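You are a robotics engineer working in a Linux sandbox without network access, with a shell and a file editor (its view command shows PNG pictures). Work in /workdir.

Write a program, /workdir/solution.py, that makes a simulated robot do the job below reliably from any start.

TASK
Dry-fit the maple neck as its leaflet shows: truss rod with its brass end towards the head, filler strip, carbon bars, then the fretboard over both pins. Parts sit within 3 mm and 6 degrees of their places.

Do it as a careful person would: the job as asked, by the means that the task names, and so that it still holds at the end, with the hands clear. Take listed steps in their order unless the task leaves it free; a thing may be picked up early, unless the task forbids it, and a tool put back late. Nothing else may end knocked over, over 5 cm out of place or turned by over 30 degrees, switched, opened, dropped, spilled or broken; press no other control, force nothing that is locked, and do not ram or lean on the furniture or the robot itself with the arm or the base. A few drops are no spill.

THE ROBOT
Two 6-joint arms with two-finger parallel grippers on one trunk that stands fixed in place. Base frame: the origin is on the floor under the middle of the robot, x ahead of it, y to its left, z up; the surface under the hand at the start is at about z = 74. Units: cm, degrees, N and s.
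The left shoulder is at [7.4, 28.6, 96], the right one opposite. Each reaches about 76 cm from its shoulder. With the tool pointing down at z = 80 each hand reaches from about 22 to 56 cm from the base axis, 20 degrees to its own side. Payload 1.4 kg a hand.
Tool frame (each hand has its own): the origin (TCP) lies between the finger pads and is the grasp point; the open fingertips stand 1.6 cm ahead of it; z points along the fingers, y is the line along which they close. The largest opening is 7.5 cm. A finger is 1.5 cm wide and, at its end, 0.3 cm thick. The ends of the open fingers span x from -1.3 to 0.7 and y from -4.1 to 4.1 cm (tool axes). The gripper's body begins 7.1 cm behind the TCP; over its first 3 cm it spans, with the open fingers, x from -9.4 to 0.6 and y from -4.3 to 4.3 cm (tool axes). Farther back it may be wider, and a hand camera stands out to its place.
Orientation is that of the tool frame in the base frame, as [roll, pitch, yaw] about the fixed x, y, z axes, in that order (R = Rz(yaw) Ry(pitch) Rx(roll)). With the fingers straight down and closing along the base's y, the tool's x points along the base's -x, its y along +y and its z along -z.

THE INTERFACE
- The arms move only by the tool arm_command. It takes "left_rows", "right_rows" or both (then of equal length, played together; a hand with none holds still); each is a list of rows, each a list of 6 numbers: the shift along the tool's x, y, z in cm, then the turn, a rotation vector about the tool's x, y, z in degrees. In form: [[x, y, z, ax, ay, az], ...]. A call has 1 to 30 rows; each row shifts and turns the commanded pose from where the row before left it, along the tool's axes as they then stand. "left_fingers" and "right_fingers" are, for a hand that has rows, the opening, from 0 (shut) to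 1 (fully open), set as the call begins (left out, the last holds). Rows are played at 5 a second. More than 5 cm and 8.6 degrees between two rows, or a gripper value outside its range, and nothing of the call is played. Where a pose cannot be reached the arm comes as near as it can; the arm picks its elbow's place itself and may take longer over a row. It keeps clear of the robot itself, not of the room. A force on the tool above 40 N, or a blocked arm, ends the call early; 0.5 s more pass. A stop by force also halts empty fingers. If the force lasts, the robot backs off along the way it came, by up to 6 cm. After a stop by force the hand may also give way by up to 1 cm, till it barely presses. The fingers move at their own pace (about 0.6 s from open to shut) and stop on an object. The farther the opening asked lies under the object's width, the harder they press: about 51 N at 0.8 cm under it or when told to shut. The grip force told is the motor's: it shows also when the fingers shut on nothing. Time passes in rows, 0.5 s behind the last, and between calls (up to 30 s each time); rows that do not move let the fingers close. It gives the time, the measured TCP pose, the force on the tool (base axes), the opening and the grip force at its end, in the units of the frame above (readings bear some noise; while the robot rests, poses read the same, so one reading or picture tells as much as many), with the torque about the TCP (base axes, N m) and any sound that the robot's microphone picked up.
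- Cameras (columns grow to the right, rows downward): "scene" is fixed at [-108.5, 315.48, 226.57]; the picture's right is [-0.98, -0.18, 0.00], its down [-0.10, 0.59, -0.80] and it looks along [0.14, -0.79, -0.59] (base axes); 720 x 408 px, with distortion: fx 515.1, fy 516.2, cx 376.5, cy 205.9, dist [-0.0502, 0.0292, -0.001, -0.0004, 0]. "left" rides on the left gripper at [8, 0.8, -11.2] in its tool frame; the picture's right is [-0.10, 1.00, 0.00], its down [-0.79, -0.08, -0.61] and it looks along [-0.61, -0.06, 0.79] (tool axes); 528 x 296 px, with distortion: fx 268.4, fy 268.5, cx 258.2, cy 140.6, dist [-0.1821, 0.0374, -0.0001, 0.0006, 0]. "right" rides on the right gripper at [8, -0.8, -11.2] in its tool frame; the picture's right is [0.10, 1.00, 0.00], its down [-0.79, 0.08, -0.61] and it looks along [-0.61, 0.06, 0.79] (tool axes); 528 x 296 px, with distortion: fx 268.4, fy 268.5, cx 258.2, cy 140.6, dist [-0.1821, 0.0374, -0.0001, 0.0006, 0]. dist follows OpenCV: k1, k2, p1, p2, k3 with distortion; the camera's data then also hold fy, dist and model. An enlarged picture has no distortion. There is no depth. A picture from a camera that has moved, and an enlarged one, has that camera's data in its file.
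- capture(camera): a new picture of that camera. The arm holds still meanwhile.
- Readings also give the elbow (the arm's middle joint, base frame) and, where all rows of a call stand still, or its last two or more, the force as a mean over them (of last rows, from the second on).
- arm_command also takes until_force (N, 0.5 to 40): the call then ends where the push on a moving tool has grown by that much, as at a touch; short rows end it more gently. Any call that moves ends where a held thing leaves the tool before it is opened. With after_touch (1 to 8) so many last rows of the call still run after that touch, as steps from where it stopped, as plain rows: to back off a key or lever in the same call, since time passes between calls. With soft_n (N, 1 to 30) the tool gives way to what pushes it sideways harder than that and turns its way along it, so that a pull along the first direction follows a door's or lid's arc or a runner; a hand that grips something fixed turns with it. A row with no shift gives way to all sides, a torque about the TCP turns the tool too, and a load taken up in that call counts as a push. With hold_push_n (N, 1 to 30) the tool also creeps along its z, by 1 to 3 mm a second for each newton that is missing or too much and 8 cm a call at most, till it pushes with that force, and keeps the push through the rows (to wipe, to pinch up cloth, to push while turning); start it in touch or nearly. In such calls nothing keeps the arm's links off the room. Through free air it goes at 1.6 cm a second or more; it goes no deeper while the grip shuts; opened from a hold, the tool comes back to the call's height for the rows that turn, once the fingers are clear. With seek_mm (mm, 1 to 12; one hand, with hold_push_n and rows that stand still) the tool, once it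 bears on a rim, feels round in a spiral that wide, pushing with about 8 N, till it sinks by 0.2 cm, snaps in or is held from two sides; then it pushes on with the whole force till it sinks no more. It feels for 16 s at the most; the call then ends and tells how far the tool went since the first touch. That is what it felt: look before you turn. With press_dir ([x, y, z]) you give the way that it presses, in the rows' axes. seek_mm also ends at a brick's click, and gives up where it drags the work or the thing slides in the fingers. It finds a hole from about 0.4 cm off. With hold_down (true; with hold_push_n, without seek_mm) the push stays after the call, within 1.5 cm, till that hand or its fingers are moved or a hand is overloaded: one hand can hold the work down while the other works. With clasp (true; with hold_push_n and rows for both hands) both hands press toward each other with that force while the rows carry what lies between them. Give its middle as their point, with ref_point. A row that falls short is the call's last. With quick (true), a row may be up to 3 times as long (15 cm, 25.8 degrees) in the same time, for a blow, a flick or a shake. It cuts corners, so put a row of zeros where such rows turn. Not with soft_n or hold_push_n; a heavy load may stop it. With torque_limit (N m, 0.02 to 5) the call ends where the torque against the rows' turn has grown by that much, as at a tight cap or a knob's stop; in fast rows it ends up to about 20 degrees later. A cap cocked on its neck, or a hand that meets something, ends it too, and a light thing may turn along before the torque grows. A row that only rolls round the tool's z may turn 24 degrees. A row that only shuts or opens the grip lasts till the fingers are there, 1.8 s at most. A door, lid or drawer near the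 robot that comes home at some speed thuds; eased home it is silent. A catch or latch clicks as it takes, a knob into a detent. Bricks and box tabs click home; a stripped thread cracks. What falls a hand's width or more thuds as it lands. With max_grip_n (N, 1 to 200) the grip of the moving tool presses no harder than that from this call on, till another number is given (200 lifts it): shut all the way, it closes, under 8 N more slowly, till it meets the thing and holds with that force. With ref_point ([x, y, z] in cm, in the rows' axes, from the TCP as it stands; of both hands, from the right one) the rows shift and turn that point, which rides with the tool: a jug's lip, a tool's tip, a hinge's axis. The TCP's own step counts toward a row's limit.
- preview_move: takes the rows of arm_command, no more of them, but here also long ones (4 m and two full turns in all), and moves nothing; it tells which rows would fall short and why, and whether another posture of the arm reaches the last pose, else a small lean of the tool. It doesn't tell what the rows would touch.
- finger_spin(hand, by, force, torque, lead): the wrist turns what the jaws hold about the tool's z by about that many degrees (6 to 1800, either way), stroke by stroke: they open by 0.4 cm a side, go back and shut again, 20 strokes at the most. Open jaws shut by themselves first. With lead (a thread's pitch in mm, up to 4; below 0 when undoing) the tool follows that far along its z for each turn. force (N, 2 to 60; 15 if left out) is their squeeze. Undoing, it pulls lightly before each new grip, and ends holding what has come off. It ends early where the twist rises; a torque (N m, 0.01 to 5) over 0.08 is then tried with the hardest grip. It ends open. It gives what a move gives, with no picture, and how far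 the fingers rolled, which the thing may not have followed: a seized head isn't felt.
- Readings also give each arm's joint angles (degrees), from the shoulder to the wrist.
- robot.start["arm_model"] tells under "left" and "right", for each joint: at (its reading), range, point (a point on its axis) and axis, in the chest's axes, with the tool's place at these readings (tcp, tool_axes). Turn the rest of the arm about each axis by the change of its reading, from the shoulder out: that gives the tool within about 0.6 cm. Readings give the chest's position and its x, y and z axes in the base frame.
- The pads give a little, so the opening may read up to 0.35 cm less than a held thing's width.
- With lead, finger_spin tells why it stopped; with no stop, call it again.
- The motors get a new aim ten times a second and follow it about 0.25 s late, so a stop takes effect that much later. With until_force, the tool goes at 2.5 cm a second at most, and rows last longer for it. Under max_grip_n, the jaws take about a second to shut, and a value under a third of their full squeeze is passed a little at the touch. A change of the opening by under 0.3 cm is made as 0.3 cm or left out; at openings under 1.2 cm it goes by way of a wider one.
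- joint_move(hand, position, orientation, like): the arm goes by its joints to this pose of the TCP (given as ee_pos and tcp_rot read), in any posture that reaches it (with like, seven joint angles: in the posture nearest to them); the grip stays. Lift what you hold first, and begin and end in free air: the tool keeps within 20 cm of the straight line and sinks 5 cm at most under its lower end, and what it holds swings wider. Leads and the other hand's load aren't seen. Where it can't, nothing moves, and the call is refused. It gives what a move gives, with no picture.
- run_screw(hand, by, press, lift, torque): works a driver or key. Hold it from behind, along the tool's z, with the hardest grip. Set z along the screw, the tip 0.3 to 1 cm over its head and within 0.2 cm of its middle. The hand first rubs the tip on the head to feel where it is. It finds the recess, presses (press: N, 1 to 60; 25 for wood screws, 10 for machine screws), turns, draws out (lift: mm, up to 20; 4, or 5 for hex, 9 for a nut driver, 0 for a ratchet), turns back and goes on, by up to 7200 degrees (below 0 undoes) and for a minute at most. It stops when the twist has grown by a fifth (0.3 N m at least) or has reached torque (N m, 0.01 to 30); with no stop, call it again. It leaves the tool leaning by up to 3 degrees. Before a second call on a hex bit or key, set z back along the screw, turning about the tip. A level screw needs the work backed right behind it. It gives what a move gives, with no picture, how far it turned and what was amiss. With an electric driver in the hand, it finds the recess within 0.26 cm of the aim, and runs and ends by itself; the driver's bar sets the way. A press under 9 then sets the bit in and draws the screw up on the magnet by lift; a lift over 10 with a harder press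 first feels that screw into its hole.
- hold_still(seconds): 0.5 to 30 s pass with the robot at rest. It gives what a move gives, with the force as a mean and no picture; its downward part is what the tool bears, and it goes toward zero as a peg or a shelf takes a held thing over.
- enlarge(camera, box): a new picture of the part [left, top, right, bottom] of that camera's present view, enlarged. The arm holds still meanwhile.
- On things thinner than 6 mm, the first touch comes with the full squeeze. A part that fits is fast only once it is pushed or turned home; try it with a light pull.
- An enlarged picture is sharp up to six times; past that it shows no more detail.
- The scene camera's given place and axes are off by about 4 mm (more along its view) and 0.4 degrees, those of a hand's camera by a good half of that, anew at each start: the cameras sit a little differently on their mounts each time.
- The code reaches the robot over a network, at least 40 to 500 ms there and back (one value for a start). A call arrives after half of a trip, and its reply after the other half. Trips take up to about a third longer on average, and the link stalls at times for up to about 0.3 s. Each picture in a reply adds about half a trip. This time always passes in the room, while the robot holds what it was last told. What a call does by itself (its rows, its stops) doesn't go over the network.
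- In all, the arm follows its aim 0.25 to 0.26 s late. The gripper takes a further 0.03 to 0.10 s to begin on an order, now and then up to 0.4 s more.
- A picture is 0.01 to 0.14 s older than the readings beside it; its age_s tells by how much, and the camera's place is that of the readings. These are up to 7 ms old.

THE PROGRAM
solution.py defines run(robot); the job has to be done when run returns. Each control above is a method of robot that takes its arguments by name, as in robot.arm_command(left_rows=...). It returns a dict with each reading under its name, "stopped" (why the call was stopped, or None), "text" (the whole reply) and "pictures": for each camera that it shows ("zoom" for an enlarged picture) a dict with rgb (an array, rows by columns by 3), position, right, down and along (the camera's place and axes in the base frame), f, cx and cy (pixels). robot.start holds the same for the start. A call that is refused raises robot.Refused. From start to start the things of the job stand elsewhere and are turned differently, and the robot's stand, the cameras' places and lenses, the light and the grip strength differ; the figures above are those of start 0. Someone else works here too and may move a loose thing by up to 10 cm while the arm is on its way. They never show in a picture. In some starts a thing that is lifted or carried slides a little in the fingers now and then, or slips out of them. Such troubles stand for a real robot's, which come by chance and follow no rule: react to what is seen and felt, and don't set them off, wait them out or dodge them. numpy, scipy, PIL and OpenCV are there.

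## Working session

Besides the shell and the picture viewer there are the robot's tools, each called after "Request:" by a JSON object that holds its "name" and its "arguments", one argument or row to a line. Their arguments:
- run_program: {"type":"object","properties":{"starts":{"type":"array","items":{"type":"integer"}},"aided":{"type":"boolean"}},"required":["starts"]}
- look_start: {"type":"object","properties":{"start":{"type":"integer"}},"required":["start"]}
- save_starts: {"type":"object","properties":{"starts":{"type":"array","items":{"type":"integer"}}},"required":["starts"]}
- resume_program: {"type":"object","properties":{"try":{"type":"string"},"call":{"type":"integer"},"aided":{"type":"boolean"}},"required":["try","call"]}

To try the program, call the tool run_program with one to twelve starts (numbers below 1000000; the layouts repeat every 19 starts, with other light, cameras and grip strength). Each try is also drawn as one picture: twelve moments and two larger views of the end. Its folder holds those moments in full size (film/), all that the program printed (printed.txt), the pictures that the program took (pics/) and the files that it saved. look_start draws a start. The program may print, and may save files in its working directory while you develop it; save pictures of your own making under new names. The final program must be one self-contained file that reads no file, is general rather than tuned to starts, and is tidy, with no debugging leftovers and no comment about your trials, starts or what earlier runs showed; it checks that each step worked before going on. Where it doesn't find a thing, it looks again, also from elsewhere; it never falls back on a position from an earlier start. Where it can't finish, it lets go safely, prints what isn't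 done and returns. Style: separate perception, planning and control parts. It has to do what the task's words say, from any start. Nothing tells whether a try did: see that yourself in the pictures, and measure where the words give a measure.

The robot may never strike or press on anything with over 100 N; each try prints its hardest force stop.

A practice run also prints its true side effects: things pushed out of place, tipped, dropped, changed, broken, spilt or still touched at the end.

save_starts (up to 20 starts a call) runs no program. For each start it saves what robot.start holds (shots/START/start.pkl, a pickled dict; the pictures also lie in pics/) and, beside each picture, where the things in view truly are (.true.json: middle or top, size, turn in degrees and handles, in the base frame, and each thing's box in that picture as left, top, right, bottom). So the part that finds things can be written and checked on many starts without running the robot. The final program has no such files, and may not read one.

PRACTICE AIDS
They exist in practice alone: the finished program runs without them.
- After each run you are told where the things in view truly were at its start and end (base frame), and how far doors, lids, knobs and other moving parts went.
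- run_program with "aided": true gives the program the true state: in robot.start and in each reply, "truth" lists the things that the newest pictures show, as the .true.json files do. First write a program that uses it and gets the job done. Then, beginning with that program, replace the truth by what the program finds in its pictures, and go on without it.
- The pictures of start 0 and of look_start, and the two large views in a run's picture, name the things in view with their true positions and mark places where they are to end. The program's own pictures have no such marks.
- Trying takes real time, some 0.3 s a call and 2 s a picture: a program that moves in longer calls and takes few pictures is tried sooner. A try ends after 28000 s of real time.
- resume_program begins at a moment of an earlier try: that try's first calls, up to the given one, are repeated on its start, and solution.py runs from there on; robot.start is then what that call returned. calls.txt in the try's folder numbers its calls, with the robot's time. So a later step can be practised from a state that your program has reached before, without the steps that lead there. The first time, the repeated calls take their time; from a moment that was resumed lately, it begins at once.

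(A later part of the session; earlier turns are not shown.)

```bash
cd /workdir; cat dev/c5_find.py dev/c6_plan.py
```

```text
# ======================================================================================
# Perception 3: finding the things in a view from above, made from the pictures
# ======================================================================================

class TopView:
    """Log colours of the table as seen from above, for things at a given height. Rows go along y, columns along x."""

    CELL = 0.23
    CORNER = np.array([5.0, -72.0])
    SHAPE = (628, 348)

    def __init__(self, height):
        rows, columns = np.indices(self.SHAPE)
        self.points = np.dstack([self.CORNER + self.CELL * np.dstack([columns, rows]), np.full(self.SHAPE, height)])
        self.colour = np.zeros((*self.SHAPE, 3), np.float32)
        self.detail = np.zeros(self.SHAPE, np.float32)

    def add(self, picture, camera, hidden):
        """Each place keeps the colour of the picture that shows it in most detail."""
        points = apply(inverse(camera), self.points)
        pixels = picture.project(points)
        coarse = points[2::4, 2::4]
        covered = hidden(coarse.reshape(-1, 3)).reshape(coarse.shape[:2])
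        covered = cv2.resize(covered.astype(np.float32), self.SHAPE[::-1]) > 0
        detail = picture.focal[0] * (camera[2, 3] - self.points[0, 0, 2]) / (points ** 2).sum(axis=2)
        detail *= picture.contains(pixels, 1) & ~covered & (detail > 2.6)
        colour = np.log(picture.colours(pixels) + 10)
        green = (detail > 0) & (colour[..., 1] > colour[..., 0] - 0.02) & (colour @ [0.5, -1, 0.5] < -0.1)
        if green.sum() > 500:
            colour -= np.median(colour[green], axis=0)  # relative to the table, so that the light's tint drops out
            better = detail > self.detail
            self.colour[better], self.detail[better] = colour[better], detail[better]

    def colours_at(self, pose, points):
        cells = np.rint((apply(pose, points)[:, 1::-1] - self.CORNER[::-1]) / self.CELL).astype(int)
        return self.colour[tuple(np.clip(cells, 0, np.subtract(self.SHAPE, 1)).T)]

    def sweep(self, pattern, length, count):
        """The best places for a long straight thing, as (score, pose); pattern rates its cross-section from 0 to 1."""
        seen = (self.detail > 0).astype(np.float32)
        if not seen.any():
            return []
        centre, radius = cv2.minEnclosingCircle(cv2.convexHull(cv2.findNonZero(seen)))
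        size, cells = 2 * int(radius) + 41, int(length / self.CELL) | 1
        found = []
        for angle in rad(np.arange(0, 180, 1.5)):
            turn = rotation(angle * Z_AXIS)[:2, :2]
            warp = np.c_[turn, centre - turn @ [size // 2, size // 2]]
            values, known = (cv2.warpAffine(layer, warp, (size, size), flags=cv2.INTER_LINEAR | cv2.WARP_INVERSE_MAP)
                             for layer in (self.colour, seen))
            rating = np.clip(pattern(*cv2.split(cv2.blur(values, (5, 1)))), 0, 1)
            rating = (cv2.dilate(rating, np.ones((3, 1))) - 0.4) * (cv2.erode(known, np.ones((7, 5))) > 0.99)
            inner, outer = (cv2.boxFilter(rating, -1, (n, 1), normalize=False) for n in (cells, cells + 16))
            score = cv2.blur((2 * inner - outer) / (0.6 * cells), (3, 3))
            for _ in range(count):
                _, top, _, (column, row) = cv2.minMaxLoc(score)
                score[max(row - 7, 0):row + 8] = -1
                place = self.CORNER + self.CELL * warp @ [column, row, 1]
                found.append((top, frame((*place, self.points[0, 0, 2]), angle * Z_AXIS)))
        best = []
        for score, pose in sorted(found, key=lambda item: -item[0]):
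            if score > 0.15 and len(best) < count and not any(overlap(pose, other, length) for _, other in best):
                best.append((score, pose))
        return best


def overlap(pose, other, length):
    """Whether two long things would lie along one another."""
    points = apply(inverse(other) @ pose, np.linspace(-0.5, 0.5, 21)[:, None] * length * X_AXIS)
    return ((np.abs(points[:, 1]) < 1.1) & (np.abs(points[:, 0]) < length / 2)).mean() > 0.3


def reversed_pose(pose):
    return pose @ frame(turn=np.pi * Z_AXIS)


def aside(layer, cells):
    return np.roll(layer, cells, axis=0)


def ridge(layer, cells=5):
    return layer - np.maximum(aside(layer, cells), aside(layer, -cells))


def neck_pattern(red, green, blue):
    """Three dark channels between four bright lands."""
    groove = ridge(-(red + green) / 2, 3)
    return np.minimum(groove, np.minimum(aside(groove, 6), aside(groove, -6))) / 0.15


def rod_pattern(red, green, blue):
    return np.minimum(ridge(blue - red), blue - red - 0.15) / 0.25


def filler_pattern(red, green, blue):
    return np.minimum(ridge(red - green), red - green - 0.25) / 0.2


def bar_pattern(red, green, blue):
    """Black, or grey where it mirrors the light, and not the shaded side of something coloured."""
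    colour = cv2.dilate(np.maximum(red - green - 0.5, blue - red - 0.45), np.ones((5, 1)))
    return np.minimum(np.maximum(ridge(-green) / 0.25, ridge(blue - green) / 0.09), -colour / 0.08)


def board_pattern(red, green, blue):
    tint = (red + blue) / 2 - green
    inside = np.minimum(aside(tint, 8), aside(tint, -8))
    return np.minimum(inside - np.maximum(aside(tint, 16), aside(tint, -16)) + 0.04, inside - 0.12) / 0.12


def candidates(view, kind, ahead=X_AXIS):
    """The poses at which a thing of this kind may lie, the likeliest first. It points ahead unless it shows otherwise."""
    pattern, length, count, least = {
        "neck": (neck_pattern, 37.2, 2, 0.15), "rod": (rod_pattern, 38.1, 2, 0.4), "filler": (filler_pattern, 40.6, 3, 0.4),
        "bar": (bar_pattern, 37.0, 6, 0.4), "board": (board_pattern, NECK_LENGTH, 2, 0.35)}[kind]
    poses = [pose if pose[:3, 0] @ ahead > 0 else reversed_pose(pose)
             for score, pose in view.sweep(pattern, length, count) if score > least]
    patch = np.array([(x, y, 0) for x in (-0.3, 0, 0.3) for y in (-0.3, 0, 0.3)])

    def brass(pose):
        return np.sort(view.colours_at(pose, 2 * patch + (NUT_X - SLEEVE_X) * X_AXIS) @ YELLOWER)[-3:].mean()

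    def dots(pose):
        return np.mean([view.colours_at(pose, patch + (*dot, 0))[:, 2].max() for dot in DOTS])

    if kind == "rod":
        poses = [reversed_pose(pose) if brass(reversed_pose(pose)) > brass(pose) + 0.2 else pose for pose in poses]
        return [pose @ frame(-SLEEVE_X * X_AXIS) for pose in poses]
    if kind == "board":
        return [max(pose, reversed_pose(pose), key=dots) for pose in poses]
    return poses


# ======================================================================================
# Planning: postures, routes, viewpoints and grips
# ======================================================================================

def other(hand):
    return HANDS[hand == "left"]


def grid(*ranges):
    return [values.ravel() for values in np.meshgrid(*ranges, indexing="ij")]


class Planner:
    def __init__(self, belief, neck):
        self.belief, self.neck = belief, neck

    # ---- postures

    def posture(self, hand, tool):
        """The posture at which the tool truly has this pose; NaN where it is out of reach."""
        chain = self.belief.arms[hand].chain
        joints = true = chain.inverse(tool)
        for _ in range(2):
            joints = joints + true - self.belief.true_joints(hand, joints)
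        usable = (chain.room(joints).min(axis=-1) > 0) & (true[..., 2] > chain.low[2] - rad(5))
        return np.where(usable[..., None], joints, np.nan)

    def strain(self, hand, joints):
        """A cost that rises near the joints' limits and near the trunk; infinite for postures that cannot be used."""
        chain = self.belief.arms[hand].chain
        gap = np.nan_to_num(self.trunk_gap(chain.balls(joints)), nan=-1)
        cost = np.exp(-chain.room(joints) / rad([8, 8, 10, 5, 8, 5])).sum(axis=-1) + np.exp(-gap)
        return np.where(gap > -0.5, cost, np.inf)

    def parked(self, hand):
        return self.posture(hand, frame((28, 28 if hand == "left" else -28, 97), pointing_down(0)))

    def small_step(self, hand, end, middle, shifts, sinking):
        """Joint turns that shift a held part's end (x, y, z) and its middle (y, z), given in the neck's axes.

        The shoulder and the elbow stick and jump, so they take part only to sink, and they never turn back.
        The part's roll is left free instead, and so is the middle's height unless it is to sink.
        """
        twists = self.belief.arms[hand].chain.twists(self.belief.true_joints(hand))
        axes = self.belief.pose(self.neck)[:3, :3].T
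        at_end, at_middle = (axes @ (twists[:3] - skew(point) @ twists[3:]) for point in (end, middle))
        weights = np.array([1, 1, 1, 1, 1 if sinking else 0.02, 1.5])
        rates = np.r_[np.r_[at_end, at_middle[1:], axes[:1] @ twists[3:]] * weights[:, None], 0.3 * np.eye(6)]
        most = np.array([1, sinking + 1e-9, sinking + 1e-9, 1, 1, 1])
        return lsq_linear(rates, np.r_[np.r_[shifts, 0] * weights, np.zeros(6)], ([-1, 0, 0, -1, -1, -1], most), "bvls").x

    # ---- room

    def balls(self, hand, joints=None):
        """Spheres round the arm and what it holds."""
        chain, true = self.belief.arms[hand].chain, self.belief.true_joints(hand, joints)
        balls = [chain.balls(true)]
        for body in self.belief.bodies:
            if body.holder == hand:
                centres = apply(chain.forward(true) @ self.belief.local(body), body.axis())
                balls.append(np.concatenate([centres, np.full_like(centres[..., :1], 1 + body.width / 2)], axis=-1))
        return np.concatenate(balls, axis=-2)

    def arm_gap(self, hand, joints, others):
        """The spare room between this arm at each posture and the other arm at any of its.

        It has to be there both truly and by the readings, which the robot's own guard goes by.
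        """
        arms = self.belief.arms
        return np.minimum(clearance(self.balls(hand, joints), self.balls(other(hand), others)) - 0.7,
                          clearance(arms[hand].chain.balls(joints), arms[other(hand)].chain.balls(others)) - 2.7)

    @staticmethod
    def trunk_gap(balls):
        return np.min([solid.distance(balls[..., 8:, :3]) - balls[..., 8:, 3] for solid in TRUNK], axis=(0, -1))

    def outward(self):
        """The sign of the neck's y on the side away from the robot."""
        return -np.sign(inverse(self.belief.pose(self.neck))[1, 3])

    def room_gap(self, balls):
        """How far the spheres stay above the things, and short of the leaflet and of the room beyond the head."""
        if self.neck.anchor is None:
            return (balls[..., 2] - balls[..., 3]).min(axis=-1) - TABLE_Z - 10
        x, y, z = np.moveaxis(apply(inverse(self.belief.pose(self.neck)), balls[..., 6:, :3]), -1, 0)
        return (np.minimum(np.minimum(z - 3.5, 14 - self.outward() * y), 39 - x) - balls[..., 6:, 3]).min(axis=-1)

    def route(self, hand, goal):
        """Postures that lead to the goal clear of the other arm, the trunk and the room; None if there are none."""
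        here, chain = self.belief.joints(hand), self.belief.arms[hand].chain
        tools = chain.forward(self.belief.true_joints(hand, np.array([here, goal])))
        ups = list(self.posture(hand, frame((-4, 0, 6)) @ tools))
        ways = [[], ups[:1], ups[1:], ups]
        if any(body.holder == hand for body in self.belief.bodies):  # a long part turns round high up, in the open
            places = apply(self.belief.pose(self.neck), [(x, self.outward() * y, 16) for y in (-8, -4, -12) for x in (0, -8, 8)])
            ways += [list(self.posture(hand, pose_of(tools[:, :3, :3], place))) for place in places]
        else:
            ways += [[self.parked(hand)], [ups[0], self.parked(hand), ups[1]]]
        for way in ways:
            way = np.array([here, *way, goal])
            if np.isnan(way).any():
                continue
            joints = np.linspace(way[:-1], way[1:], 14, axis=1).reshape(-1, 6)
            balls, arm_gaps = self.balls(hand, joints), self.arm_gap(hand, joints, self.belief.joints(other(hand)))
            gaps = np.array([self.trunk_gap(balls), self.trunk_gap(chain.balls(joints)), self.room_gap(balls)])
            if (arm_gaps.min() > min(0, arm_gaps[0] - 0.3)
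                    and (gaps.min(axis=1) > np.minimum(0, np.minimum(gaps[:, 0], gaps[:, -1]) - 0.7)).all()):
                return list(way[1:])
        return None

    # ---- viewpoints

    def viewpoints(self, hand, targets, bearings, others, distance, elevation):
        """Postures, the best first, whose camera looks at the first target past the other arm at any of its postures."""
        far, high, around, aside, tilt = grid(distance * np.array([1, 1.15, 1.35, 1.6, 1.9]), rad(np.arange(25, 76, 10)),
                                              rad(np.arange(0, 360, 15)), rad([-24, -12, 0, 12, 24]), rad([12, 20]))
        off = np.abs((around[:, None] - bearings + np.pi) % (2 * np.pi) - np.pi).min(axis=1)
        cost = 2 * (far / distance - 1) + np.abs(high - rad(elevation)) / rad(30) + (off / rad(50)) ** 2 + np.abs(aside)
        eyes = targets[0] + far[:, None] * np.c_[np.cos(high) * np.cos(around), np.cos(high) * np.sin(around), np.sin(high)]
        turns = pointing_down(around + np.pi + aside, np.arctan(np.cos(aside) / np.tan(high)) - tilt)
        joints = self.posture(hand, pose_of(turns, eyes - turns @ self.belief.mount(hand)[:3, 3]))
        cost += self.strain(hand, joints) + np.abs(np.nan_to_num(joints) - self.belief.joints(hand)).max(axis=1) / 8
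        best = np.argsort(cost)[:min(np.isfinite(cost).sum(), 1500)]
        avoid = self.balls(other(hand), others)[..., :21, :]
        sights = [np.linspace(eyes[best], target, 10, axis=1)[:, :-1] for target in targets]
        blocked = np.array([clearance(np.dstack([sight, 0 * sight[..., :1]]), avoid) < -1 for sight in sights])
        cost = cost[best] + 0.5 * blocked.sum(axis=0)
        good = (self.room_gap(self.balls(hand, joints[best])) > 0) & (self.arm_gap(hand, joints[best], others) > 1) & ~blocked[0]
        return joints[best[good]][np.argsort(cost[good])]

    # ---- grips

    @staticmethod
    def grips(part, x, facing, lean, roll):
        """Tool poses in the part's frame, at which the higher fingertip reaches this deep below the part's top."""
        turns = pointing_down(facing, lean, roll)
        tip = turns @ [np.mean(TIP_X), 0, TIP_Z]
        corner = np.abs(turns[:, 2, 0]) * np.ptp(TIP_X) / 2
        tip_z = corner - part.depth - part.width / 2 * np.abs(np.tan(roll))
        pad = tip - turns[:, :, 2] * ((tip_z + part.depth / 2) / turns[:, 2, 2])[:, None]
        return pose_of(turns, np.c_[x - pad[:, 0], -pad[:, 1], tip_z - tip[:, 2]])

    def choose_grip(self, part):
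        """The hand and grip that take the part with most ease, and can set it on its seat if any can.

        The board may lie beyond the reach of a square grip, so askew ones count too, at a price.
        """
        slants = (np.arange(-6, 6.1, 2), np.arange(-15, 16, 3), np.arange(-10.5, 11, 3.5)) if part.kind == "board" else ([0],) * 3
        facing, lean, shift, yaw, roll = grid((0, np.pi), rad(np.arange(-30, 35, 4)), slants[0], rad(slants[1]), rad(slants[2]))
        grips = self.grips(part, part.balance + shift, facing + yaw, lean, roll)
        price = (lean / rad(30)) ** 2 + np.abs(shift) / 1.2 + np.abs(yaw) / rad(2.5) + np.abs(roll) / rad(2.5)
        seat, best = self.belief.pose(self.neck) @ frame((*part.seat[:2], 1)), (np.inf, None, None)
        for hand in HANDS:
            cost = price + self.strain(hand, self.posture(hand, self.belief.pose(part) @ grips))
            for index in np.argsort(cost)[:min(np.isfinite(cost).sum(), 60)]:
                tools = [raised(pose, height) @ grips[index] for pose, height in ((seat, -1), (seat, 4), (self.belief.pose(part), 3))]
                later = np.minimum(self.strain(hand, self.posture(hand, np.array(tools))), (10, 10, 3)).sum() / 2
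                best = min(best, (cost[index] + later, hand, grips[index]), key=lambda item: item[0])
        return best[1:]

    def over(self, hand, tool, height):
        """A posture about this far over a tool pose, drawn in toward the shoulder if need be."""
        inward = unit((self.belief.arms[hand].chain.points[0] - tool[:3, 3]) * [1, 1, 0])
        joints = self.posture(hand, pose_of(np.eye(3), height * Z_AXIS + np.arange(0, 3, 0.15)[:, None] * inward) @ tool)
        return joints[np.argmax(np.isfinite(joints[:, 0]))]
```

```bash
cd /workdir; cat dev/c7_control.py dev/c8_survey.py
```

```text
# ======================================================================================
# Control: moving the arms and taking pictures
# ======================================================================================

class Trouble(Exception):
    """A step did not work."""


class Driver:
    LAG = rad([0.26, 0.8, 0.42, 0.4, 0.58, 0.5])      # how far friction keeps each motor behind its command
    RUN_UP = rad([0.7, 1.0, 1.0, -1.0, 0.8, 0.8])     # a joint that always arrives this way always lags alike

    def __init__(self, robot, belief, planner):
        self.robot, self.belief, self.planner = robot, belief, planner
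        self.command = {hand: belief.arms[hand].motors for hand in HANDS}
        self.goal = dict(self.command)
        self.droop = {hand: np.zeros(6) for hand in HANDS}

    # ---- rows

    def play(self, hand, commands, **options):
        """Sends one row for each of these commanded postures."""
        for first in range(0, len(commands), 30):
            postures = np.array([self.command[hand], *commands[first:first + 30]])
            poses = self.belief.arms[hand].chain.forward(postures)
            steps = inverse(poses[:-1]) @ poses[1:]
            rows = np.c_[steps[:, :3, 3], np.degrees(turn_of(steps))].tolist()
            reply = self.robot.arm_command(**{hand + "_rows": rows}, **options)
            self.belief.read(reply)
            self.command[hand] = postures[-1]
            if reply["stopped"] or "out of reach" in reply["text"]:
                self.rebase(hand, reply)
                raise Trouble(f"the {hand} arm did not finish a move: {reply['stopped'] or 'out of reach'}")

    def rebase(self, hand, reply):
        """After a move that was cut short, the command is set to where the arm is."""
        arm = self.belief.arms[hand]
        self.command[hand] = self.goal[hand] = arm.motors
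        self.droop[hand], arm.side = np.zeros((2, 6))
        self.belief.shake(hand, 0, 2)
        try:
            self.belief.read(self.robot.joint_move(hand=hand, position=reply[hand + "_ee_pos"],
                                                   orientation=reply[hand + "_tcp_rot"], like=reply[hand + "_joint angles"]))
        except self.robot.Refused:
            pass

    def follow(self, hand, postures, speed, opening=None):
        """Goes through the postures at about this speed (cm/s), leading each joint by its lag and its slack."""
        if np.isnan(postures).any():
            raise Trouble(f"the {hand} arm cannot reach far enough")
        arm = self.belief.arms[hand]
        commands = [self.command[hand]]
        for goal in postures:
            way = goal - self.goal[hand]
            arm.side = np.where(np.abs(way) > rad(0.04), np.sign(way), arm.side)
            start, end = commands[-1], goal + self.droop[hand] + (self.LAG + self.belief.state[arm.slack]) * arm.side
            poses = arm.chain.forward(np.linspace(start, end, 9))
            steps = inverse(poses[:-1]) @ poses[1:]
            length = 8 * np.linalg.norm([steps[:, :3, 3], 30 * turn_of(steps)], axis=2).max()
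            count = 2 + int(5 * length / speed)
            commands += list(start + np.outer(1 - np.cos(np.pi * np.arange(1, count + 1) / count), end - start) / 2)
            self.goal[hand] = goal
        options = {} if opening is None else {hand + "_fingers": opening / FULL_GAP}
        self.play(hand, commands[1:] + commands[-1:], **options)

    def fingers(self, hand, opening):
        self.play(hand, [self.command[hand]] * 3, **{hand + "_fingers": opening / FULL_GAP})

    # ---- moves

    def travel(self, hand, joints, opening=None):
        """A move through free air; the other arm first gets out of the way if it has to."""
        route = self.planner.route(hand, joints)
        if route is None and not any(body.holder == other(hand) for body in self.belief.bodies):
            self.park(other(hand))
            route = self.planner.route(hand, joints)
        if route is None:
            raise Trouble(f"the {hand} arm has no free way")
        self.follow(hand, route, 14, opening)

    def travel_to_any(self, hand, postures):
        """Goes to the first of these postures to which the way is free, and tells whether there was one."""
        for joints in postures[:25]:
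            route = self.planner.route(hand, joints)
            if route is not None:
                self.follow(hand, route, 14, FULL_GAP)
                return True
        return False

    def park(self, hand):
        self.travel_to_any(hand, [self.planner.parked(hand)])

    def approach(self, hand, joints, opening=None, share=1.0):
        """A precise move through free air, by way of a run-up. What is left of the error is made up the next time."""
        self.follow(hand, [joints - share * self.RUN_UP, joints], 4, opening)
        self.droop[hand] += 0.7 * np.clip(joints - self.belief.joints(hand), -rad(1), rad(1))

    def lift(self, hand, height, opening=None):
        tool = self.belief.tool(hand)
        self.follow(hand, [self.planner.over(hand, tool, height)], 4, opening)

    def step_by(self, hand, turns, speed=2.5):
        """Goes through small joint turns, each counted from the last goal."""
        self.follow(hand, self.goal[hand] + np.array(turns), speed)

    # ---- pictures

    def capture(self, hand):
        return self.belief.take(hand, self.robot.capture(camera=hand)["pictures"][hand])

    def enlarge(self, hand, points):
        """A picture of the part of the view that holds these points; None if none of them is in view."""
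        whole = self.belief.arms[hand].lens
        pixels = whole.project(apply(inverse(self.belief.camera(hand)), points))
        pixels = pixels[whole.contains(pixels)]
        if not len(pixels):
            return None
        low, high = pixels.min(axis=0), pixels.max(axis=0)
        size = whole.size * np.clip(((high - low + 12) / whole.size).max(), 1 / 5, 0.9)
        corner = np.clip((low + high - size) / 2, 0, whole.size - size)
        reply = self.robot.enlarge(camera=hand, box=[int(value) for value in (*corner, *(corner + size))])
        return self.belief.take(hand, reply["pictures"]["zoom"])


# ======================================================================================
# Looking round: where the neck and the parts are
# ======================================================================================

class Scout:
    def __init__(self, belief, planner, driver, neck):
        self.belief, self.planner, self.driver, self.neck = belief, planner, driver, neck

    def look(self, hand, bodies=(), at=None):
        """Takes a picture, enlarged round the points at if given, and fits the neck and these bodies in it."""
        picture = self.driver.capture(hand) if at is None else self.driver.enlarge(hand, at)
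        if picture is None:
            return [None] * len(bodies)
        if self.belief.observe(hand, self.neck, 0.75) == ABSENT:
            self.belief.shake(hand, 0.5, 3)
            self.belief.observe(hand, self.neck, 0.75)
        return [None if body.fitted else self.belief.observe(hand, body, 0.6) for body in bodies]

    def find_neck(self):
        """Finds the neck in a picture from high up, and with it the first measure of each arm's errors."""
        tips = {hand: [self.belief.match(hand, self.belief.arms[hand].tips)] for hand in HANDS}
        for lean, facing in ((22, 0), (22, 35), (22, -35), (8, 0), (35, 0)):
            for hand, side in (("left", 1), ("right", -1)):
                joints = self.planner.posture(hand, frame((31, 15 * side, 101), pointing_down(rad(facing), rad(lean))))
                self.driver.travel_to_any(hand, [joints])
                for enlarged in (True, False):
                    if enlarged:
                        self.driver.enlarge(hand, apply(self.belief.tool(hand), self.belief.arms[hand].tips.shape.points))
                    else:
                        self.driver.capture(hand)
                    tips[hand].append(self.belief.match(hand, self.belief.arms[hand].tips))
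            if self.spot_neck():
                break
        else:
            raise Trouble("the neck was not found")
        for hand in HANDS:
            best = max(filter(None, tips[hand]), key=lambda samples: samples.weights.sum())
            self.belief.absorb(hand, self.belief.arms[hand].tips, best)

    def spot_neck(self):
        guesses = []
        for hand in HANDS:
            view = TopView(TABLE_Z + NECK_HEIGHT)
            view.add(self.belief.arms[hand].picture, self.belief.camera(hand), self.belief.hider(hand))
            for pose in candidates(view, "neck"):
                for turned, along in itertools.product((pose, reversed_pose(pose)), np.arange(-12, 13, 3)):
                    guess = turned @ frame(along * X_AXIS)
                    seen = inverse(self.belief.camera(hand)) @ guess
                    doubt = np.diag(np.r_[1.2, 0.15, 1.2, rad([3, 3, 1])] ** 2)
                    fit, samples = fit_shape(self.belief.arms[hand].picture, self.neck.shape, seen, doubt,
                                             self.belief.hider(hand))
                    if samples is not None and samples.quality > 0.8:
                        guesses.append((samples.evidence, hand, guess, samples))
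        if not guesses:
            return False
        _, hand, guess, samples = max(guesses, key=lambda item: item[0])
        self.belief.put(self.neck, guess, (5, 3, 0.03, 0.02, 0.02, 6))
        self.belief.absorb(hand, self.neck, samples)
        return self.belief.observe(other(hand), self.neck, 0.8) != ABSENT

    def survey(self, outward, turn=0.0):
        """A view from above of the table this far outward of the neck, from two places."""
        view, neck = TopView(TABLE_Z + REST_HEIGHT + 0.6), self.belief.pose(self.neck)
        sign = self.planner.outward()
        targets = sorted(apply(neck, [(x, sign * outward, -1.5) for x in (-8, 14)]), key=lambda point: -point[1])
        for first, target in zip(HANDS, targets):
            for hand in (first, other(first)):
                postures = self.planner.viewpoints(hand, [target], [heading(neck) - sign * np.pi / 2 + turn],
                                                   self.belief.joints(other(hand)), 34, 65)
                if self.driver.travel_to_any(hand, postures):
                    self.look(hand)
                    view.add(self.belief.arms[hand].picture, self.belief.camera(hand), self.belief.hider(hand))
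                    break
        return view

    def identify(self, view, part):
        """Takes the candidate in the view that the last pictures bear out best, if any."""
        neck, rated = self.belief.pose(self.neck), []
        taken = [neck @ frame(y * Y_AXIS) for y in (-4.5, -3, -1.5, 0, 1.5, 3, 4.5)]
        taken += [self.belief.pose(body) for body in self.belief.bodies if body is not part and body.anchor is not None]
        doubt = (0.6, 0.3, 0.03, 0.5, 0.05, 1.0)
        for pose in candidates(view, part.kind, neck[:3, 0]):
            if not any(overlap(pose, pose_taken, part.length) for pose_taken in taken):
                pose[2, 3] = TABLE_Z + REST_HEIGHT + part.height
                self.belief.put(part, pose, doubt)
                matches = filter(None, (self.belief.match(hand, part) for hand in HANDS))
                rated.append((sum(samples.evidence for samples in matches), pose))
        part.anchor = None
        say('candidates', [(round(score, 1), pose[:2, 3].round(1)) for score, pose in rated])
        if rated:
            self.belief.put(part, max(rated, key=lambda item: item[0])[1], doubt)
            if not any([self.belief.observe(hand, part, 0.6) for hand in HANDS]):
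                part.anchor = None
        return part.anchor is not None

    def find(self, part):
        """Looks for the part, from several places if need be."""
        usual = 11 if part.kind == "board" else -16
        for outward, turn in ((usual, 0), (usual + 6, 25), (usual - 6, -25), (0, 0)):
            if self.identify(self.survey(outward, rad(turn)), part):
                return
        raise Trouble(f"the {part.name} was not found")

    def shows_brass(self, hand, rod, end):
        """Whether the hand's last picture shows brass beyond the steel at this end of the rod."""
        picture = self.belief.arms[hand].picture
        points = [(SLEEVE_X + end * (NUT_X - SLEEVE_X + x), 0, -0.45) for x in (-0.5, -0.25, 0, 0.25, 0.5)]
        seen = inverse(self.belief.camera(hand)) @ self.belief.pose(rod)
        pixels = picture.project(apply(seen, np.add.outer([-2.5, 0, 2.5], np.zeros((5, 1))) * Y_AXIS + points))
        yellow = np.median(np.log(picture.colours(pixels) + 10) @ YELLOWER, axis=1)
        say('brass', end, yellow)
        return yellow[1] > yellow[[0, 2]].min() + 0.3

    def lies_flush(self, hand, strip):
        """Whether the hand's last picture shows both rims of the strip's channel: a strip that stands out hides one."""
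        samples = self.belief.match(hand, self.neck)
        if samples is None:
            return True
        aside = samples.shape.points[samples.index, 1] - strip.seat[1]
        rims = [samples.matched(samples.long & (np.abs(side * aside - 0.33) < 0.1)) for side in (-1, 1)]
        say('rims', rims)
        return not any(rim < 0.6 for rim in rims)
```

```bash
cd /workdir; cat dev/c9_job.py; cat dev/harness.py; cat solution.py; cat dev/build.py dev/ed.py
```

```text
# ======================================================================================
# The job: one hand works on a part while the other hand's camera watches one of its ends
# ======================================================================================

class Handling:
    def __init__(self, scout, part, hand):
        self.scout, self.belief, self.planner, self.driver = scout, scout.belief, scout.planner, scout.driver
        self.neck, self.part, self.hand, self.watcher = scout.neck, part, hand, other(hand)
        self.end = 1  # the sign of the part's x at the watched end

    def face(self, pose):
        """Chooses the end that the watcher can reach best when the part has this pose."""
        shoulder = self.belief.arms[self.watcher].chain.points[0]
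        self.end = int(np.sign(apply(inverse(pose), shoulder + 20 * X_AXIS)[0]))

    def post(self, hand, pose, end, others):
        """Brings this hand's camera to where it sees one end of the part aslant."""
        targets = apply(pose, end * (self.part.length / 2 - np.array([[3], [11]])) * X_AXIS)
        bearings = heading(pose) + (end < 0) * np.pi + rad([70, -70])
        elevation = 50 if self.part.kind == "board" else 40
        return self.driver.travel_to_any(hand, self.planner.viewpoints(hand, targets, bearings, others, 23, elevation))

    def watch(self, hand, end, span):
        """An enlarged picture of one end of the part."""
        points = [(end * (self.part.length / 2 - x), y, 0) for x in np.linspace(-2.5, span, 8) for y in (-3.2, 3.2)]
        return self.scout.look(hand, [self.part], apply(self.belief.pose(self.part), points))[0]

    def peek(self):
        """An enlarged picture of the part at the fingers, from the working hand."""
        tool = inverse(self.belief.pose(self.part)) @ self.belief.tool(self.hand)
        points = [(tool[0, 3] + np.sign(tool[0, 0]) * x, y, 0) for x in (0, 2, 4, 5.5) for y in (-3.6, 3.6)]
        return self.scout.look(self.hand, [self.part], apply(self.belief.pose(self.part), points))[0]

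    def look_closely(self):
        """Measures the part with both cameras, first widely, then closely; tells whether it was there."""
        verdicts = [self.scout.look(hand, [self.part])[0] for hand in (self.watcher, self.hand)]
        verdicts.append(self.watch(self.watcher, self.end, 8))
        say('see', verdicts)
        return any(verdicts) and verdicts[-1] in (WHOLE, None)

    def check_hold(self):
        if not -0.3 < self.belief.arms[self.hand].gap - self.part.width < 0.3 + 0.1 * self.part.width:
            raise Trouble(f"the {self.part.name} is not in the fingers")


class Pick(Handling):
    def run(self, grip):
        belief, planner, driver, part, hand = self.belief, self.planner, self.driver, self.part, self.hand
        over = planner.over(hand, belief.pose(part) @ grip, 6)
        driver.travel(hand, over, FULL_GAP)
        self.face(belief.pose(part))
        self.post(self.watcher, belief.pose(part), self.end,
                  np.array([over, planner.over(hand, belief.pose(part) @ grip, 0)]))
        belief.loosen(part, (0.3, 0.1, 0.02, 0.3, 0.03, 0.3))
        if not self.look_closely():
            part.anchor = None
            raise Trouble(f"the {part.name} is no longer where it was")
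        if part.kind == "rod" and self.scout.shows_brass(self.watcher, part, self.end) != (self.end > 0):
            belief.put(part, belief.pose(part) @ turned_about(SLEEVE_X * X_AXIS, rotation(np.pi * Z_AXIS)), (0.3, 0.2, 0.03, 0.5, 0.05, 0.5))
            raise Trouble("the truss rod lies the other way round")
        self.reach_down(grip)
        driver.fingers(hand, 0)
        say('gap', belief.arms[hand].gap)
        self.check_hold()
        self.take_hold()
        self.peek()
        driver.lift(hand, 6)
        self.check_hold()
        belief.loosen(part, (0.1, 0.02, 0.05, 0.5, 1.0, 0.3))
        self.peek()
        self.look_closely()
        error = belief.local(part) @ grip
        tell(part.name, 'in hand', belief.arms[hand].gap, (inverse(belief.local(part)) @ inverse(grip))[:3, 3], np.degrees(turn_of(error)))

    def reach_down(self, grip):
        """Brings the open fingers to either side of the part."""
        belief, part, hand = self.belief, self.part, self.hand
        opening = min(part.width + 1.9, FULL_GAP) if part.kind != "board" else FULL_GAP
        for height in (1.5, 0, 0, 0, 0, 0):
            self.driver.approach(hand, self.planner.over(hand, belief.pose(part) @ grip, height), opening)
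            if not self.peek():
                part.anchor = None
                raise Trouble(f"the {part.name} is no longer where it was")
            tip = apply(inverse(belief.pose(part)) @ belief.tool(hand), TIP_Z * Z_AXIS)
            miss = np.abs(tip - apply(grip, TIP_Z * Z_AXIS))
            say('grasp miss', tip - apply(grip, TIP_Z * Z_AXIS))
            if (miss < (0.5, 0.2, 0.15 * part.height)).all():
                return
        if (miss > (1.0, 0.4, 0.2)).any():
            raise Trouble(f"the fingers did not get to the {part.name}")

    def take_hold(self):
        """The part now rides with the hand; a strip is squared up between the pads."""
        belief, part = self.belief, self.part
        belief.hand_over(part, self.hand)
        belief.loosen(part, (0.08, 0.3, 0.06, 4, 0.3, 2))
        if part.kind != "board":
            closing = belief.local(part)[1]  # the tool's y in the part's axes, and the part's offset along it
            rates = np.zeros((3, len(belief.state)))
            rates[:, part.slot] = np.eye(6)[[1, 3, 5]]
            surprise = np.sign(closing[1]) * np.array([-closing[3], closing[2], -closing[0]])
            belief.learn(rates, surprise, (0.03, rad(1.0), rad(0.3)))


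class Placing(Handling):
    """Sets a held part down on the neck aslant, one end first. It is steered by that end and by its middle."""

    def __init__(self, scout, part):
        super().__init__(scout, part, part.holder)
        self.face(self.belief.pose(self.neck))
        self.lead = -1 if part.kind == "rod" else self.end
        ends = (PINS if part.kind == "board" else part.axis(2))[::-self.lead]
        self.marks = np.array([ends[0], ends.mean(axis=0), ends[1]]) - part.height * Z_AXIS

    def standing(self):
        """For the underside's leading end, middle and other end: the offset from its place, and the height over the neck."""
        pose = inverse(self.belief.pose(self.neck)) @ self.belief.pose(self.part)
        return apply(pose, self.marks) - (self.marks + self.part.seat) * (1, 1, 0)

    def slanted(self, x, y, end, middle):
        """The part's pose with these offsets from its place, and these heights of its leading end and its middle."""
        pitch = (middle - end) / self.marks[0, 0]
        shift = (*self.part.seat[:2] + (x, y), middle)
        return self.belief.pose(self.neck) @ frame(shift, pitch * Y_AXIS) @ frame(self.part.height * Z_AXIS)

    def tool_for(self, pose):
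        return pose @ inverse(self.belief.local(self.part))

    def tips_below(self):
        """How far the lowest fingertip reaches below the part's underside."""
        half = self.belief.arms[self.hand].gap / 2
        tips = apply(inverse(self.belief.local(self.part)), [(x, y, TIP_Z) for x in TIP_X for y in (-half, half)])
        return -tips[:, 2].min() - self.part.height

    def measure(self, tag=''):
        self.check_hold()
        verdicts = [self.peek(), self.watch(self.watcher, self.end, 14)]
        if ABSENT in verdicts:
            self.belief.loosen(self.part, (0.8, 0.05, 0.2, 1, 3, 0.5))
            self.look_closely()
            verdicts = [self.peek(), self.watch(self.watcher, self.end, 14)]
        tell(tag, ''.join('-' if v is None else 'nsW'[v] for v in verdicts), self.standing().ravel())
        if not any(verdicts):
            raise Trouble(f"the {self.part.name} does not show in the fingers")
        return self.standing()

    def carry(self, *where):
        """Brings the part over its place, and the watcher beside it."""
        tool = self.tool_for(self.slanted(*where))
        postures = np.array([self.planner.over(self.hand, tool, height) for height in (3.5, 0)])
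        self.driver.travel(self.hand, postures[0])
        self.check_hold()
        self.post(self.watcher, self.slanted(*where), self.end, postures)
        self.belief.loosen(self.part, (0.3, 0.02, 0.05, 0.5, 1.0, 0.2))
        self.look_closely()

    def hover(self, x, y, end, middle):
        for _ in range(4):
            self.driver.approach(self.hand, self.planner.over(self.hand, self.tool_for(self.slanted(x, y, end, middle)), 0))
            now = self.measure('hover')
            if (np.abs(now[:2] - [(x, y, end), (x, y, middle)]) < [(0.3, 0.2, 0.3), (0.3, 0.15, 0.25)]).all():
                break
        return now

    def steer(self, shift, sway=(0, 0, 0, 0, 0), swings=(0,), sinking=False, tag=''):
        """Shifts the leading end (x, y, z) and the middle (y, z) by so much, swaying to and fro on the way."""
        end, middle = apply(self.belief.pose(self.part), self.marks[:2])
        onward = self.planner.small_step(self.hand, end, middle, shift, sinking)
        aside = self.planner.small_step(self.hand, end, middle, sway, False)
        shares = np.linspace(0, 1, len(swings) + 1)[1:]
        self.driver.step_by(self.hand, np.outer(shares, onward) + np.outer(swings, aside))
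        self.belief.loosen(self.part, (0.08, 0.01, 0.04, 0.3, 0.4, 0.1))
        return self.measure(tag)

    def let_go(self):
        self.belief.hand_over(self.part, None)
        self.driver.fingers(self.hand, min(self.belief.arms[self.hand].gap + 0.9 + 0.2 * self.part.width, FULL_GAP))
        self.driver.lift(self.hand, 6)
        self.driver.fingers(self.hand, FULL_GAP)


class StripPlacing(Placing):
    def run(self):
        where = (-0.4 * self.lead, 0, 0.55, 1.05)
        self.carry(*where)
        for _ in range(3):
            now = self.enter(self.hover(*where))
            if now[0, 2] < -0.15 and self.sink(now):
                self.let_go()
                return
            self.driver.lift(self.hand, 2.5)
            self.belief.loosen(self.part, (0.1, 0.01, 0.05, 0.3, 1.0, 0.1))
            self.measure('lifted')
        raise Trouble(f"the {self.part.name} did not go into its channel")

    def enter(self, now):
        """Dips the leading end into the channel, a little short of the channel's end."""
        now = self.steer((-0.4 * self.lead - now[0, 0], -now[0, 1], -0.4 - now[0, 2], -now[1, 1], 0), tag='dip')
        for width in (0.25, 0.4):
            if now[0, 2] < -0.2:
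                break
            now = self.steer((0, -now[0, 1], -0.1, -now[1, 1], 0), (0, width, 0, 0, 0), (1, -1, 0.5, 0), tag='sway')
        return now

    def sink(self, now):
        """Slides the strip to its place and lowers it till the fingertips stand on the neck.

        The rod and the bars fill their channels, so they are kept against the leading end's wall.
        """
        walled = self.part.kind != "filler"
        x = 0.35 * self.lead * walled
        now = self.steer((x - now[0, 0], 0, -0.5 - now[0, 2], -now[1, 1], 0), tag='slid')
        deepest = self.tips_below()
        for _ in range(4):
            down = np.minimum(deepest - 0.25 - now[:2, 2], 0)
            shift = (x - now[0, 0], 0, down[0], -now[1, 1], down[1])
            now = self.steer(shift, (0, 0, 0, 0.12, 0), (1, -1, 1, -1, 0.5, 0), True, tag='sunk %.2f' % deepest)
            placed = self.lead * now[0, 0] > -0.03 if walled else abs(now[0, 0]) < 0.14
            if placed and (now[:, 2] < (-0.12, -0.12, 0)).all():
                return True
            if now[0, 2] > -0.05:
                break
        return False

    def check(self):
        """Looks at both ends of the strip that has been let go."""
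        pose = self.belief.pose(self.part)
        self.watch(self.watcher, self.end, 6)
        flush = [self.scout.lies_flush(self.watcher, self.part)]
        if self.post(self.hand, pose, -self.end, self.belief.joints(self.watcher)):
            self.scout.look(self.hand)
            self.watch(self.hand, -self.end, 6)
            flush.append(self.scout.lies_flush(self.hand, self.part))
        tell('flush', flush)
        return all(flush)


class BoardPlacing(Placing):
    def run(self):
        if self.tips_below() > 0.15:
            return self.set_down()
        where = (0, 0, PIN_HEIGHT + 0.35, PIN_HEIGHT + 0.8)
        self.carry(*where)
        for _ in range(4):
            now = self.first_pin(self.hover(*where))
            if now[0, 2] < PIN_HEIGHT - 0.25 and self.second_pin(now):
                self.let_go()
                return
            self.driver.lift(self.hand, 2.5)
            self.belief.loosen(self.part, (0.1, 0.02, 0.05, 0.5, 1.0, 0.3))
            self.measure('lifted')
        raise Trouble("the fretboard did not go over its pins")

    def first_pin(self, now):
        for _ in range(3):
            if np.abs(now[0, :2]).max() < 0.07:
                break
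            now = self.steer((-now[0, 0], -now[0, 1], PIN_HEIGHT + 0.2 - now[0, 2], -now[1, 1], 0), tag='aim')
        now = self.steer((-now[0, 0], -now[0, 1], 0.1 - now[0, 2], -now[1, 1], 0), tag='dip')
        for _ in range(3):
            if now[0, 2] < PIN_HEIGHT - 0.25:
                break
            now = self.steer((-now[0, 0], -now[0, 1], -0.05, -now[1, 1], 0), (0, 0.2, 0, 0, 0), (1, -1, 0.5, 0), tag='sway')
        return now

    def second_pin(self, now):
        for _ in range(3):
            shift = (0, 0, -0.1 - now[0, 2], -now[1, 1], -0.15 - now[1, 2])
            now = self.steer(shift, (0, 0, 0, 0.12, 0), (1, -1, 1, -1, 0.5, 0), True, tag='sunk %.2f' % self.tips_below())
            if now[:, 2].max() < PIN_HEIGHT - 0.25:
                return True
        return False

    def set_down(self):
        """Lays the board on the neck beside its place, on one pin and overhanging, to be gripped anew."""
        side = -self.planner.outward()
        x = 2.2 * np.sign(PINS[np.argmax(side * PINS[:, 1]), 0])
        level = (x, 0.5 * side, 1.6, 1.6)
        self.carry(*level)
        now = self.hover(*level)
        for _ in range(3):
            shift = (0, 0.5 * side - now[0, 1], 0.1 - now[0, 2], 0.5 * side - now[1, 1], 0.1 - now[1, 2])
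            now = self.steer(shift, sinking=True, tag='laid %.2f' % self.tips_below())
            if now[1, 2] < PIN_HEIGHT:
                break
        self.let_go()


class Fitter:
    def __init__(self, robot):
        self.neck = Body("neck", "neck", neck_shape())
        filler, bar = (40.6, 0.6, 0.6), (37.0, 0.5, 0.95)
        self.parts = [
            Body("truss rod", "rod", rod_shape(), (43.3, 0.62, 0.95), (1.2, 0, -0.65), 0.42),
            Body("filler strip", "filler", strip_shape(*filler), filler, (-0.08, 0, -0.05), 0.3),
            Body("first carbon bar", "bar", strip_shape(*bar), bar, (0, SIDE_CHANNEL_Y, -0.05), 0.42),
            Body("second carbon bar", "bar", strip_shape(*bar), bar, (0, -SIDE_CHANNEL_Y, -0.05), 0.42),
            Body("fretboard", "board", board_shape(), (NECK_LENGTH, 5.25, 0.6), (0, 0, 0.6), 0.52, -0.95)]
        self.belief = Belief(robot.start, [self.neck, *self.parts])
        self.planner = Planner(self.belief, self.neck)
        self.driver = Driver(robot, self.belief, self.planner)
        self.scout = Scout(self.belief, self.planner, self.driver, self.neck)

    def fit(self, part):
        for _ in range(3):
            if part.anchor is None:
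                self.scout.find(part)
            hand, grip = self.planner.choose_grip(part)
            if hand is None:
                raise Trouble(f"the {part.name} is out of reach")
            tell(part.name, hand, self.belief.pose(part)[:3, 3], 'grip', grip[:3, 3], np.degrees(turn_of(grip @ inverse(frame(turn=pointing_down(np.pi * (grip[0, 0] > 0)))))))
            Pick(self.scout, part, hand).run(grip)
            placing = (BoardPlacing if part.kind == "board" else StripPlacing)(self.scout, part)
            staged = part.kind == "board" and placing.tips_below() > 0.15
            placing.run()
            if part.kind != "board":
                part.fitted = True
                self.belief.put(part, self.belief.pose(self.neck) @ frame(part.seat), (0.1, 0.03, 0.03, 1, 0.1, 0.1))
                placing.check()
                return
            self.belief.loosen(part, (0.1, 0.1, 0.2, 2, 0.5, 0.3))
            placing.look_closely()
            placing.watch(placing.watcher, -placing.end, 10)
            tell('left', placing.standing().ravel())
            if not staged:
                return

    def run(self):
        self.scout.find_neck()
        for part in self.parts:
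            self.fit(part)
        for hand in HANDS:
            self.driver.park(hand)
import pickle,time,os,sys,traceback
import numpy as np, cv2
import core
from core import *
from dbg import *
np.set_printoptions(suppress=True,linewidth=170,precision=2)
class Rec:
    def __init__(s,robot): s.r=robot; s.start=robot.start; s.Refused=robot.Refused; s.log=[]; s.clock=0
    def __getattr__(s,n):
        def f(**k):
            r=getattr(s.r,n)(**k); s.clock=r.get('clock',s.clock); e=dict(r)
            if 'pictures' in e: e['pictures']={c:{**p,'rgb':cv2.imencode('.png',np.asarray(p['rgb']))[1]} for c,p in e['pictures'].items()}
            s.log.append((n,k,e)); s.last=r
            if r.get('sound') or (n=='arm_command' and any(w in r['text'] for w in('sound','short','thud'))): print('   TEXT',[l for l in r['text'].split('\n') if any(w in l for w in('sound','short','thud'))])
            return r
        return f
    def save(s): pickle.dump((dict(s.start),s.log),open('rec.pkl','wb'))
def load(path):
    st,log=pickle.load(open(path,'rb'))
    for n,k,e in log:
        for p in e.get('pictures',{}).values(): p['rgb']=cv2.imdecode(p['rgb'],1)
    return st,log
class Replay:
    def __init__(s,path): s.start,s.log=load(path); s.i=0; s.Refused=ValueError; s.clock=0
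    def __getattr__(s,n):
        def f(**k):
            if s.i>=len(s.log): raise SystemExit('replay over')
            m,kk,e=s.log[s.i]; s.i+=1
            if m!=n: raise SystemExit(f'replay diverged at {s.i}: {m} vs {n}')
            s.clock=e.get('clock',s.clock); s.last=e; return e
        return f
    def save(s): pass
class Dbg: n=0; cur=None; robot=None; dir='dbg'
def flush():
    c=Dbg.cur
    if c: cv2.imwrite(f'{Dbg.dir}/{c["n"]:03d}.jpg',overlay(c['p'],c['S'],1,c['t'])); print('   pic',c['t']+c['x'])
    Dbg.cur=None
def say(*a): flush(); print('[%5.1f]'%Dbg.robot.clock,*a,flush=True)
def tell(*a): say(*a); print('[%5.1f]'%Dbg.robot.clock,*a,file=Dbg.out)
def install(robot,d='dbg'):
    Dbg.robot=robot; Dbg.dir=d; os.makedirs(d,exist_ok=True); core.say=say; core.tell=tell
    take,match,absorb,follow=Belief.take,Belief.match,Belief.absorb,Driver.follow
    def t(s,h,data):
        flush(); p=take(s,h,data); Dbg.n+=1; Dbg.cur=dict(n=Dbg.n,p=p,S=[],t=f'{Dbg.n} {h[0]} z{p.focal[0]/268:.1f}',x=''); return p
    def m(s,h,b,*a,**k):
        r=match(s,h,b,*a,**k); c=Dbg.cur
        if c and r is not None and r.picture is c['p'] and len(c['S'])<8: c['S'].append(r); c['t']+=f' {b.kind[:4]} {r.count}/{r.quality:.2f}'+(f'/{r.end_quality:.2f}' if r.end_quality>=0 and b.kind!='neck' else '')
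        return r
    def ab(s,h,b,sm):
        T0=s.relative(h,b)[0]; tool=inverse(T0)@inverse(s.mount(h)); absorb(s,h,b,sm); d=inverse(T0)@s.relative(h,b)[0]
        q=np.zeros(3) if b.holder else tool[:3,3]; e=apply(d,q)-q; w=np.degrees(turn_of(d))
        if Dbg.cur and (abs(e).max()>.12 or abs(w).max()>.35): Dbg.cur['x']+=f' |{b.name.split()[-1][:4]} {e} {w}'
    def fo(s,h,P,speed,*a,**k):
        flush(); q0=s.belief.joints(h)
        try: return follow(s,h,P,speed,*a,**k)
        finally:
            A=s.belief.arms[h]; q=s.belief.joints(h); e=A.chain.forward(q)[:3,3]-A.chain.forward(np.array(P[-1]))[:3,3]
            if hasattr(robot,'last'): print(f'   go {h[0]} {robot.clock:.0f}s #{len(robot.log)}',A.told[:3,3].round(1),'dq',np.degrees(P[-1]-q0).round(1),'eq',np.degrees(q-P[-1]).round(1),'e',e,'F',robot.last.get(h+'_ft_force'),'gap',A.gap)
    Belief.take,Belief.match,Belief.absorb,Driver.follow=t,m,ab,fo
def main(robot,fn,d='dbg'):
    r=robot if isinstance(robot,Replay) else Rec(robot); install(r,d); t=time.time(); Dbg.out=sys.stdout
    if not isinstance(robot,Replay): sys.stdout=open('log.txt','w')
    try: fn(r)
    except BaseException as e: say(traceback.format_exc()); tb=traceback.extract_tb(e.__traceback__); tell('EXC',repr(e),[(f.name,f.lineno) for f in tb[-6:]])
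    flush(); r.save(); sys.stdout.flush(); sys.stdout=Dbg.out; print('real',round(time.time()-t),'sim',r.clock,'at',time.strftime('%H:%M:%S'))
import sys; sys.path.insert(0,'/workdir/dev')
from harness import *
def job(robot):
    Fitter(robot).run()
def run(robot): main(robot,job)
if __name__=='__main__': main(Replay(sys.argv[1]+'/rec.pkl'),job,'/workdir/v/dbg')
import glob,sys
src=''.join(open(f).read() for f in sorted(glob.glob('/workdir/dev/c[0-9]*_*.py')))
open('/workdir/dev/core.py','w').write(src)
def sub(f,*pairs):
    p='/workdir/dev/'+f; s=open(p).read()
    for a,b in zip(pairs[::2],pairs[1::2]):
        assert s.count(a)==1,(f,a,s.count(a)); s=s.replace(a,b)
    open(p,'w').write(s)
def between(f,a,b,new):
    p='/workdir/dev/'+f; s=open(p).read(); assert s.count(a)==1,(f,a,s.count(a)); i=s.index(a); j=s.index(b,i+1) if b else len(s)
    open(p,'w').write(s[:i]+new+s[j:])
```

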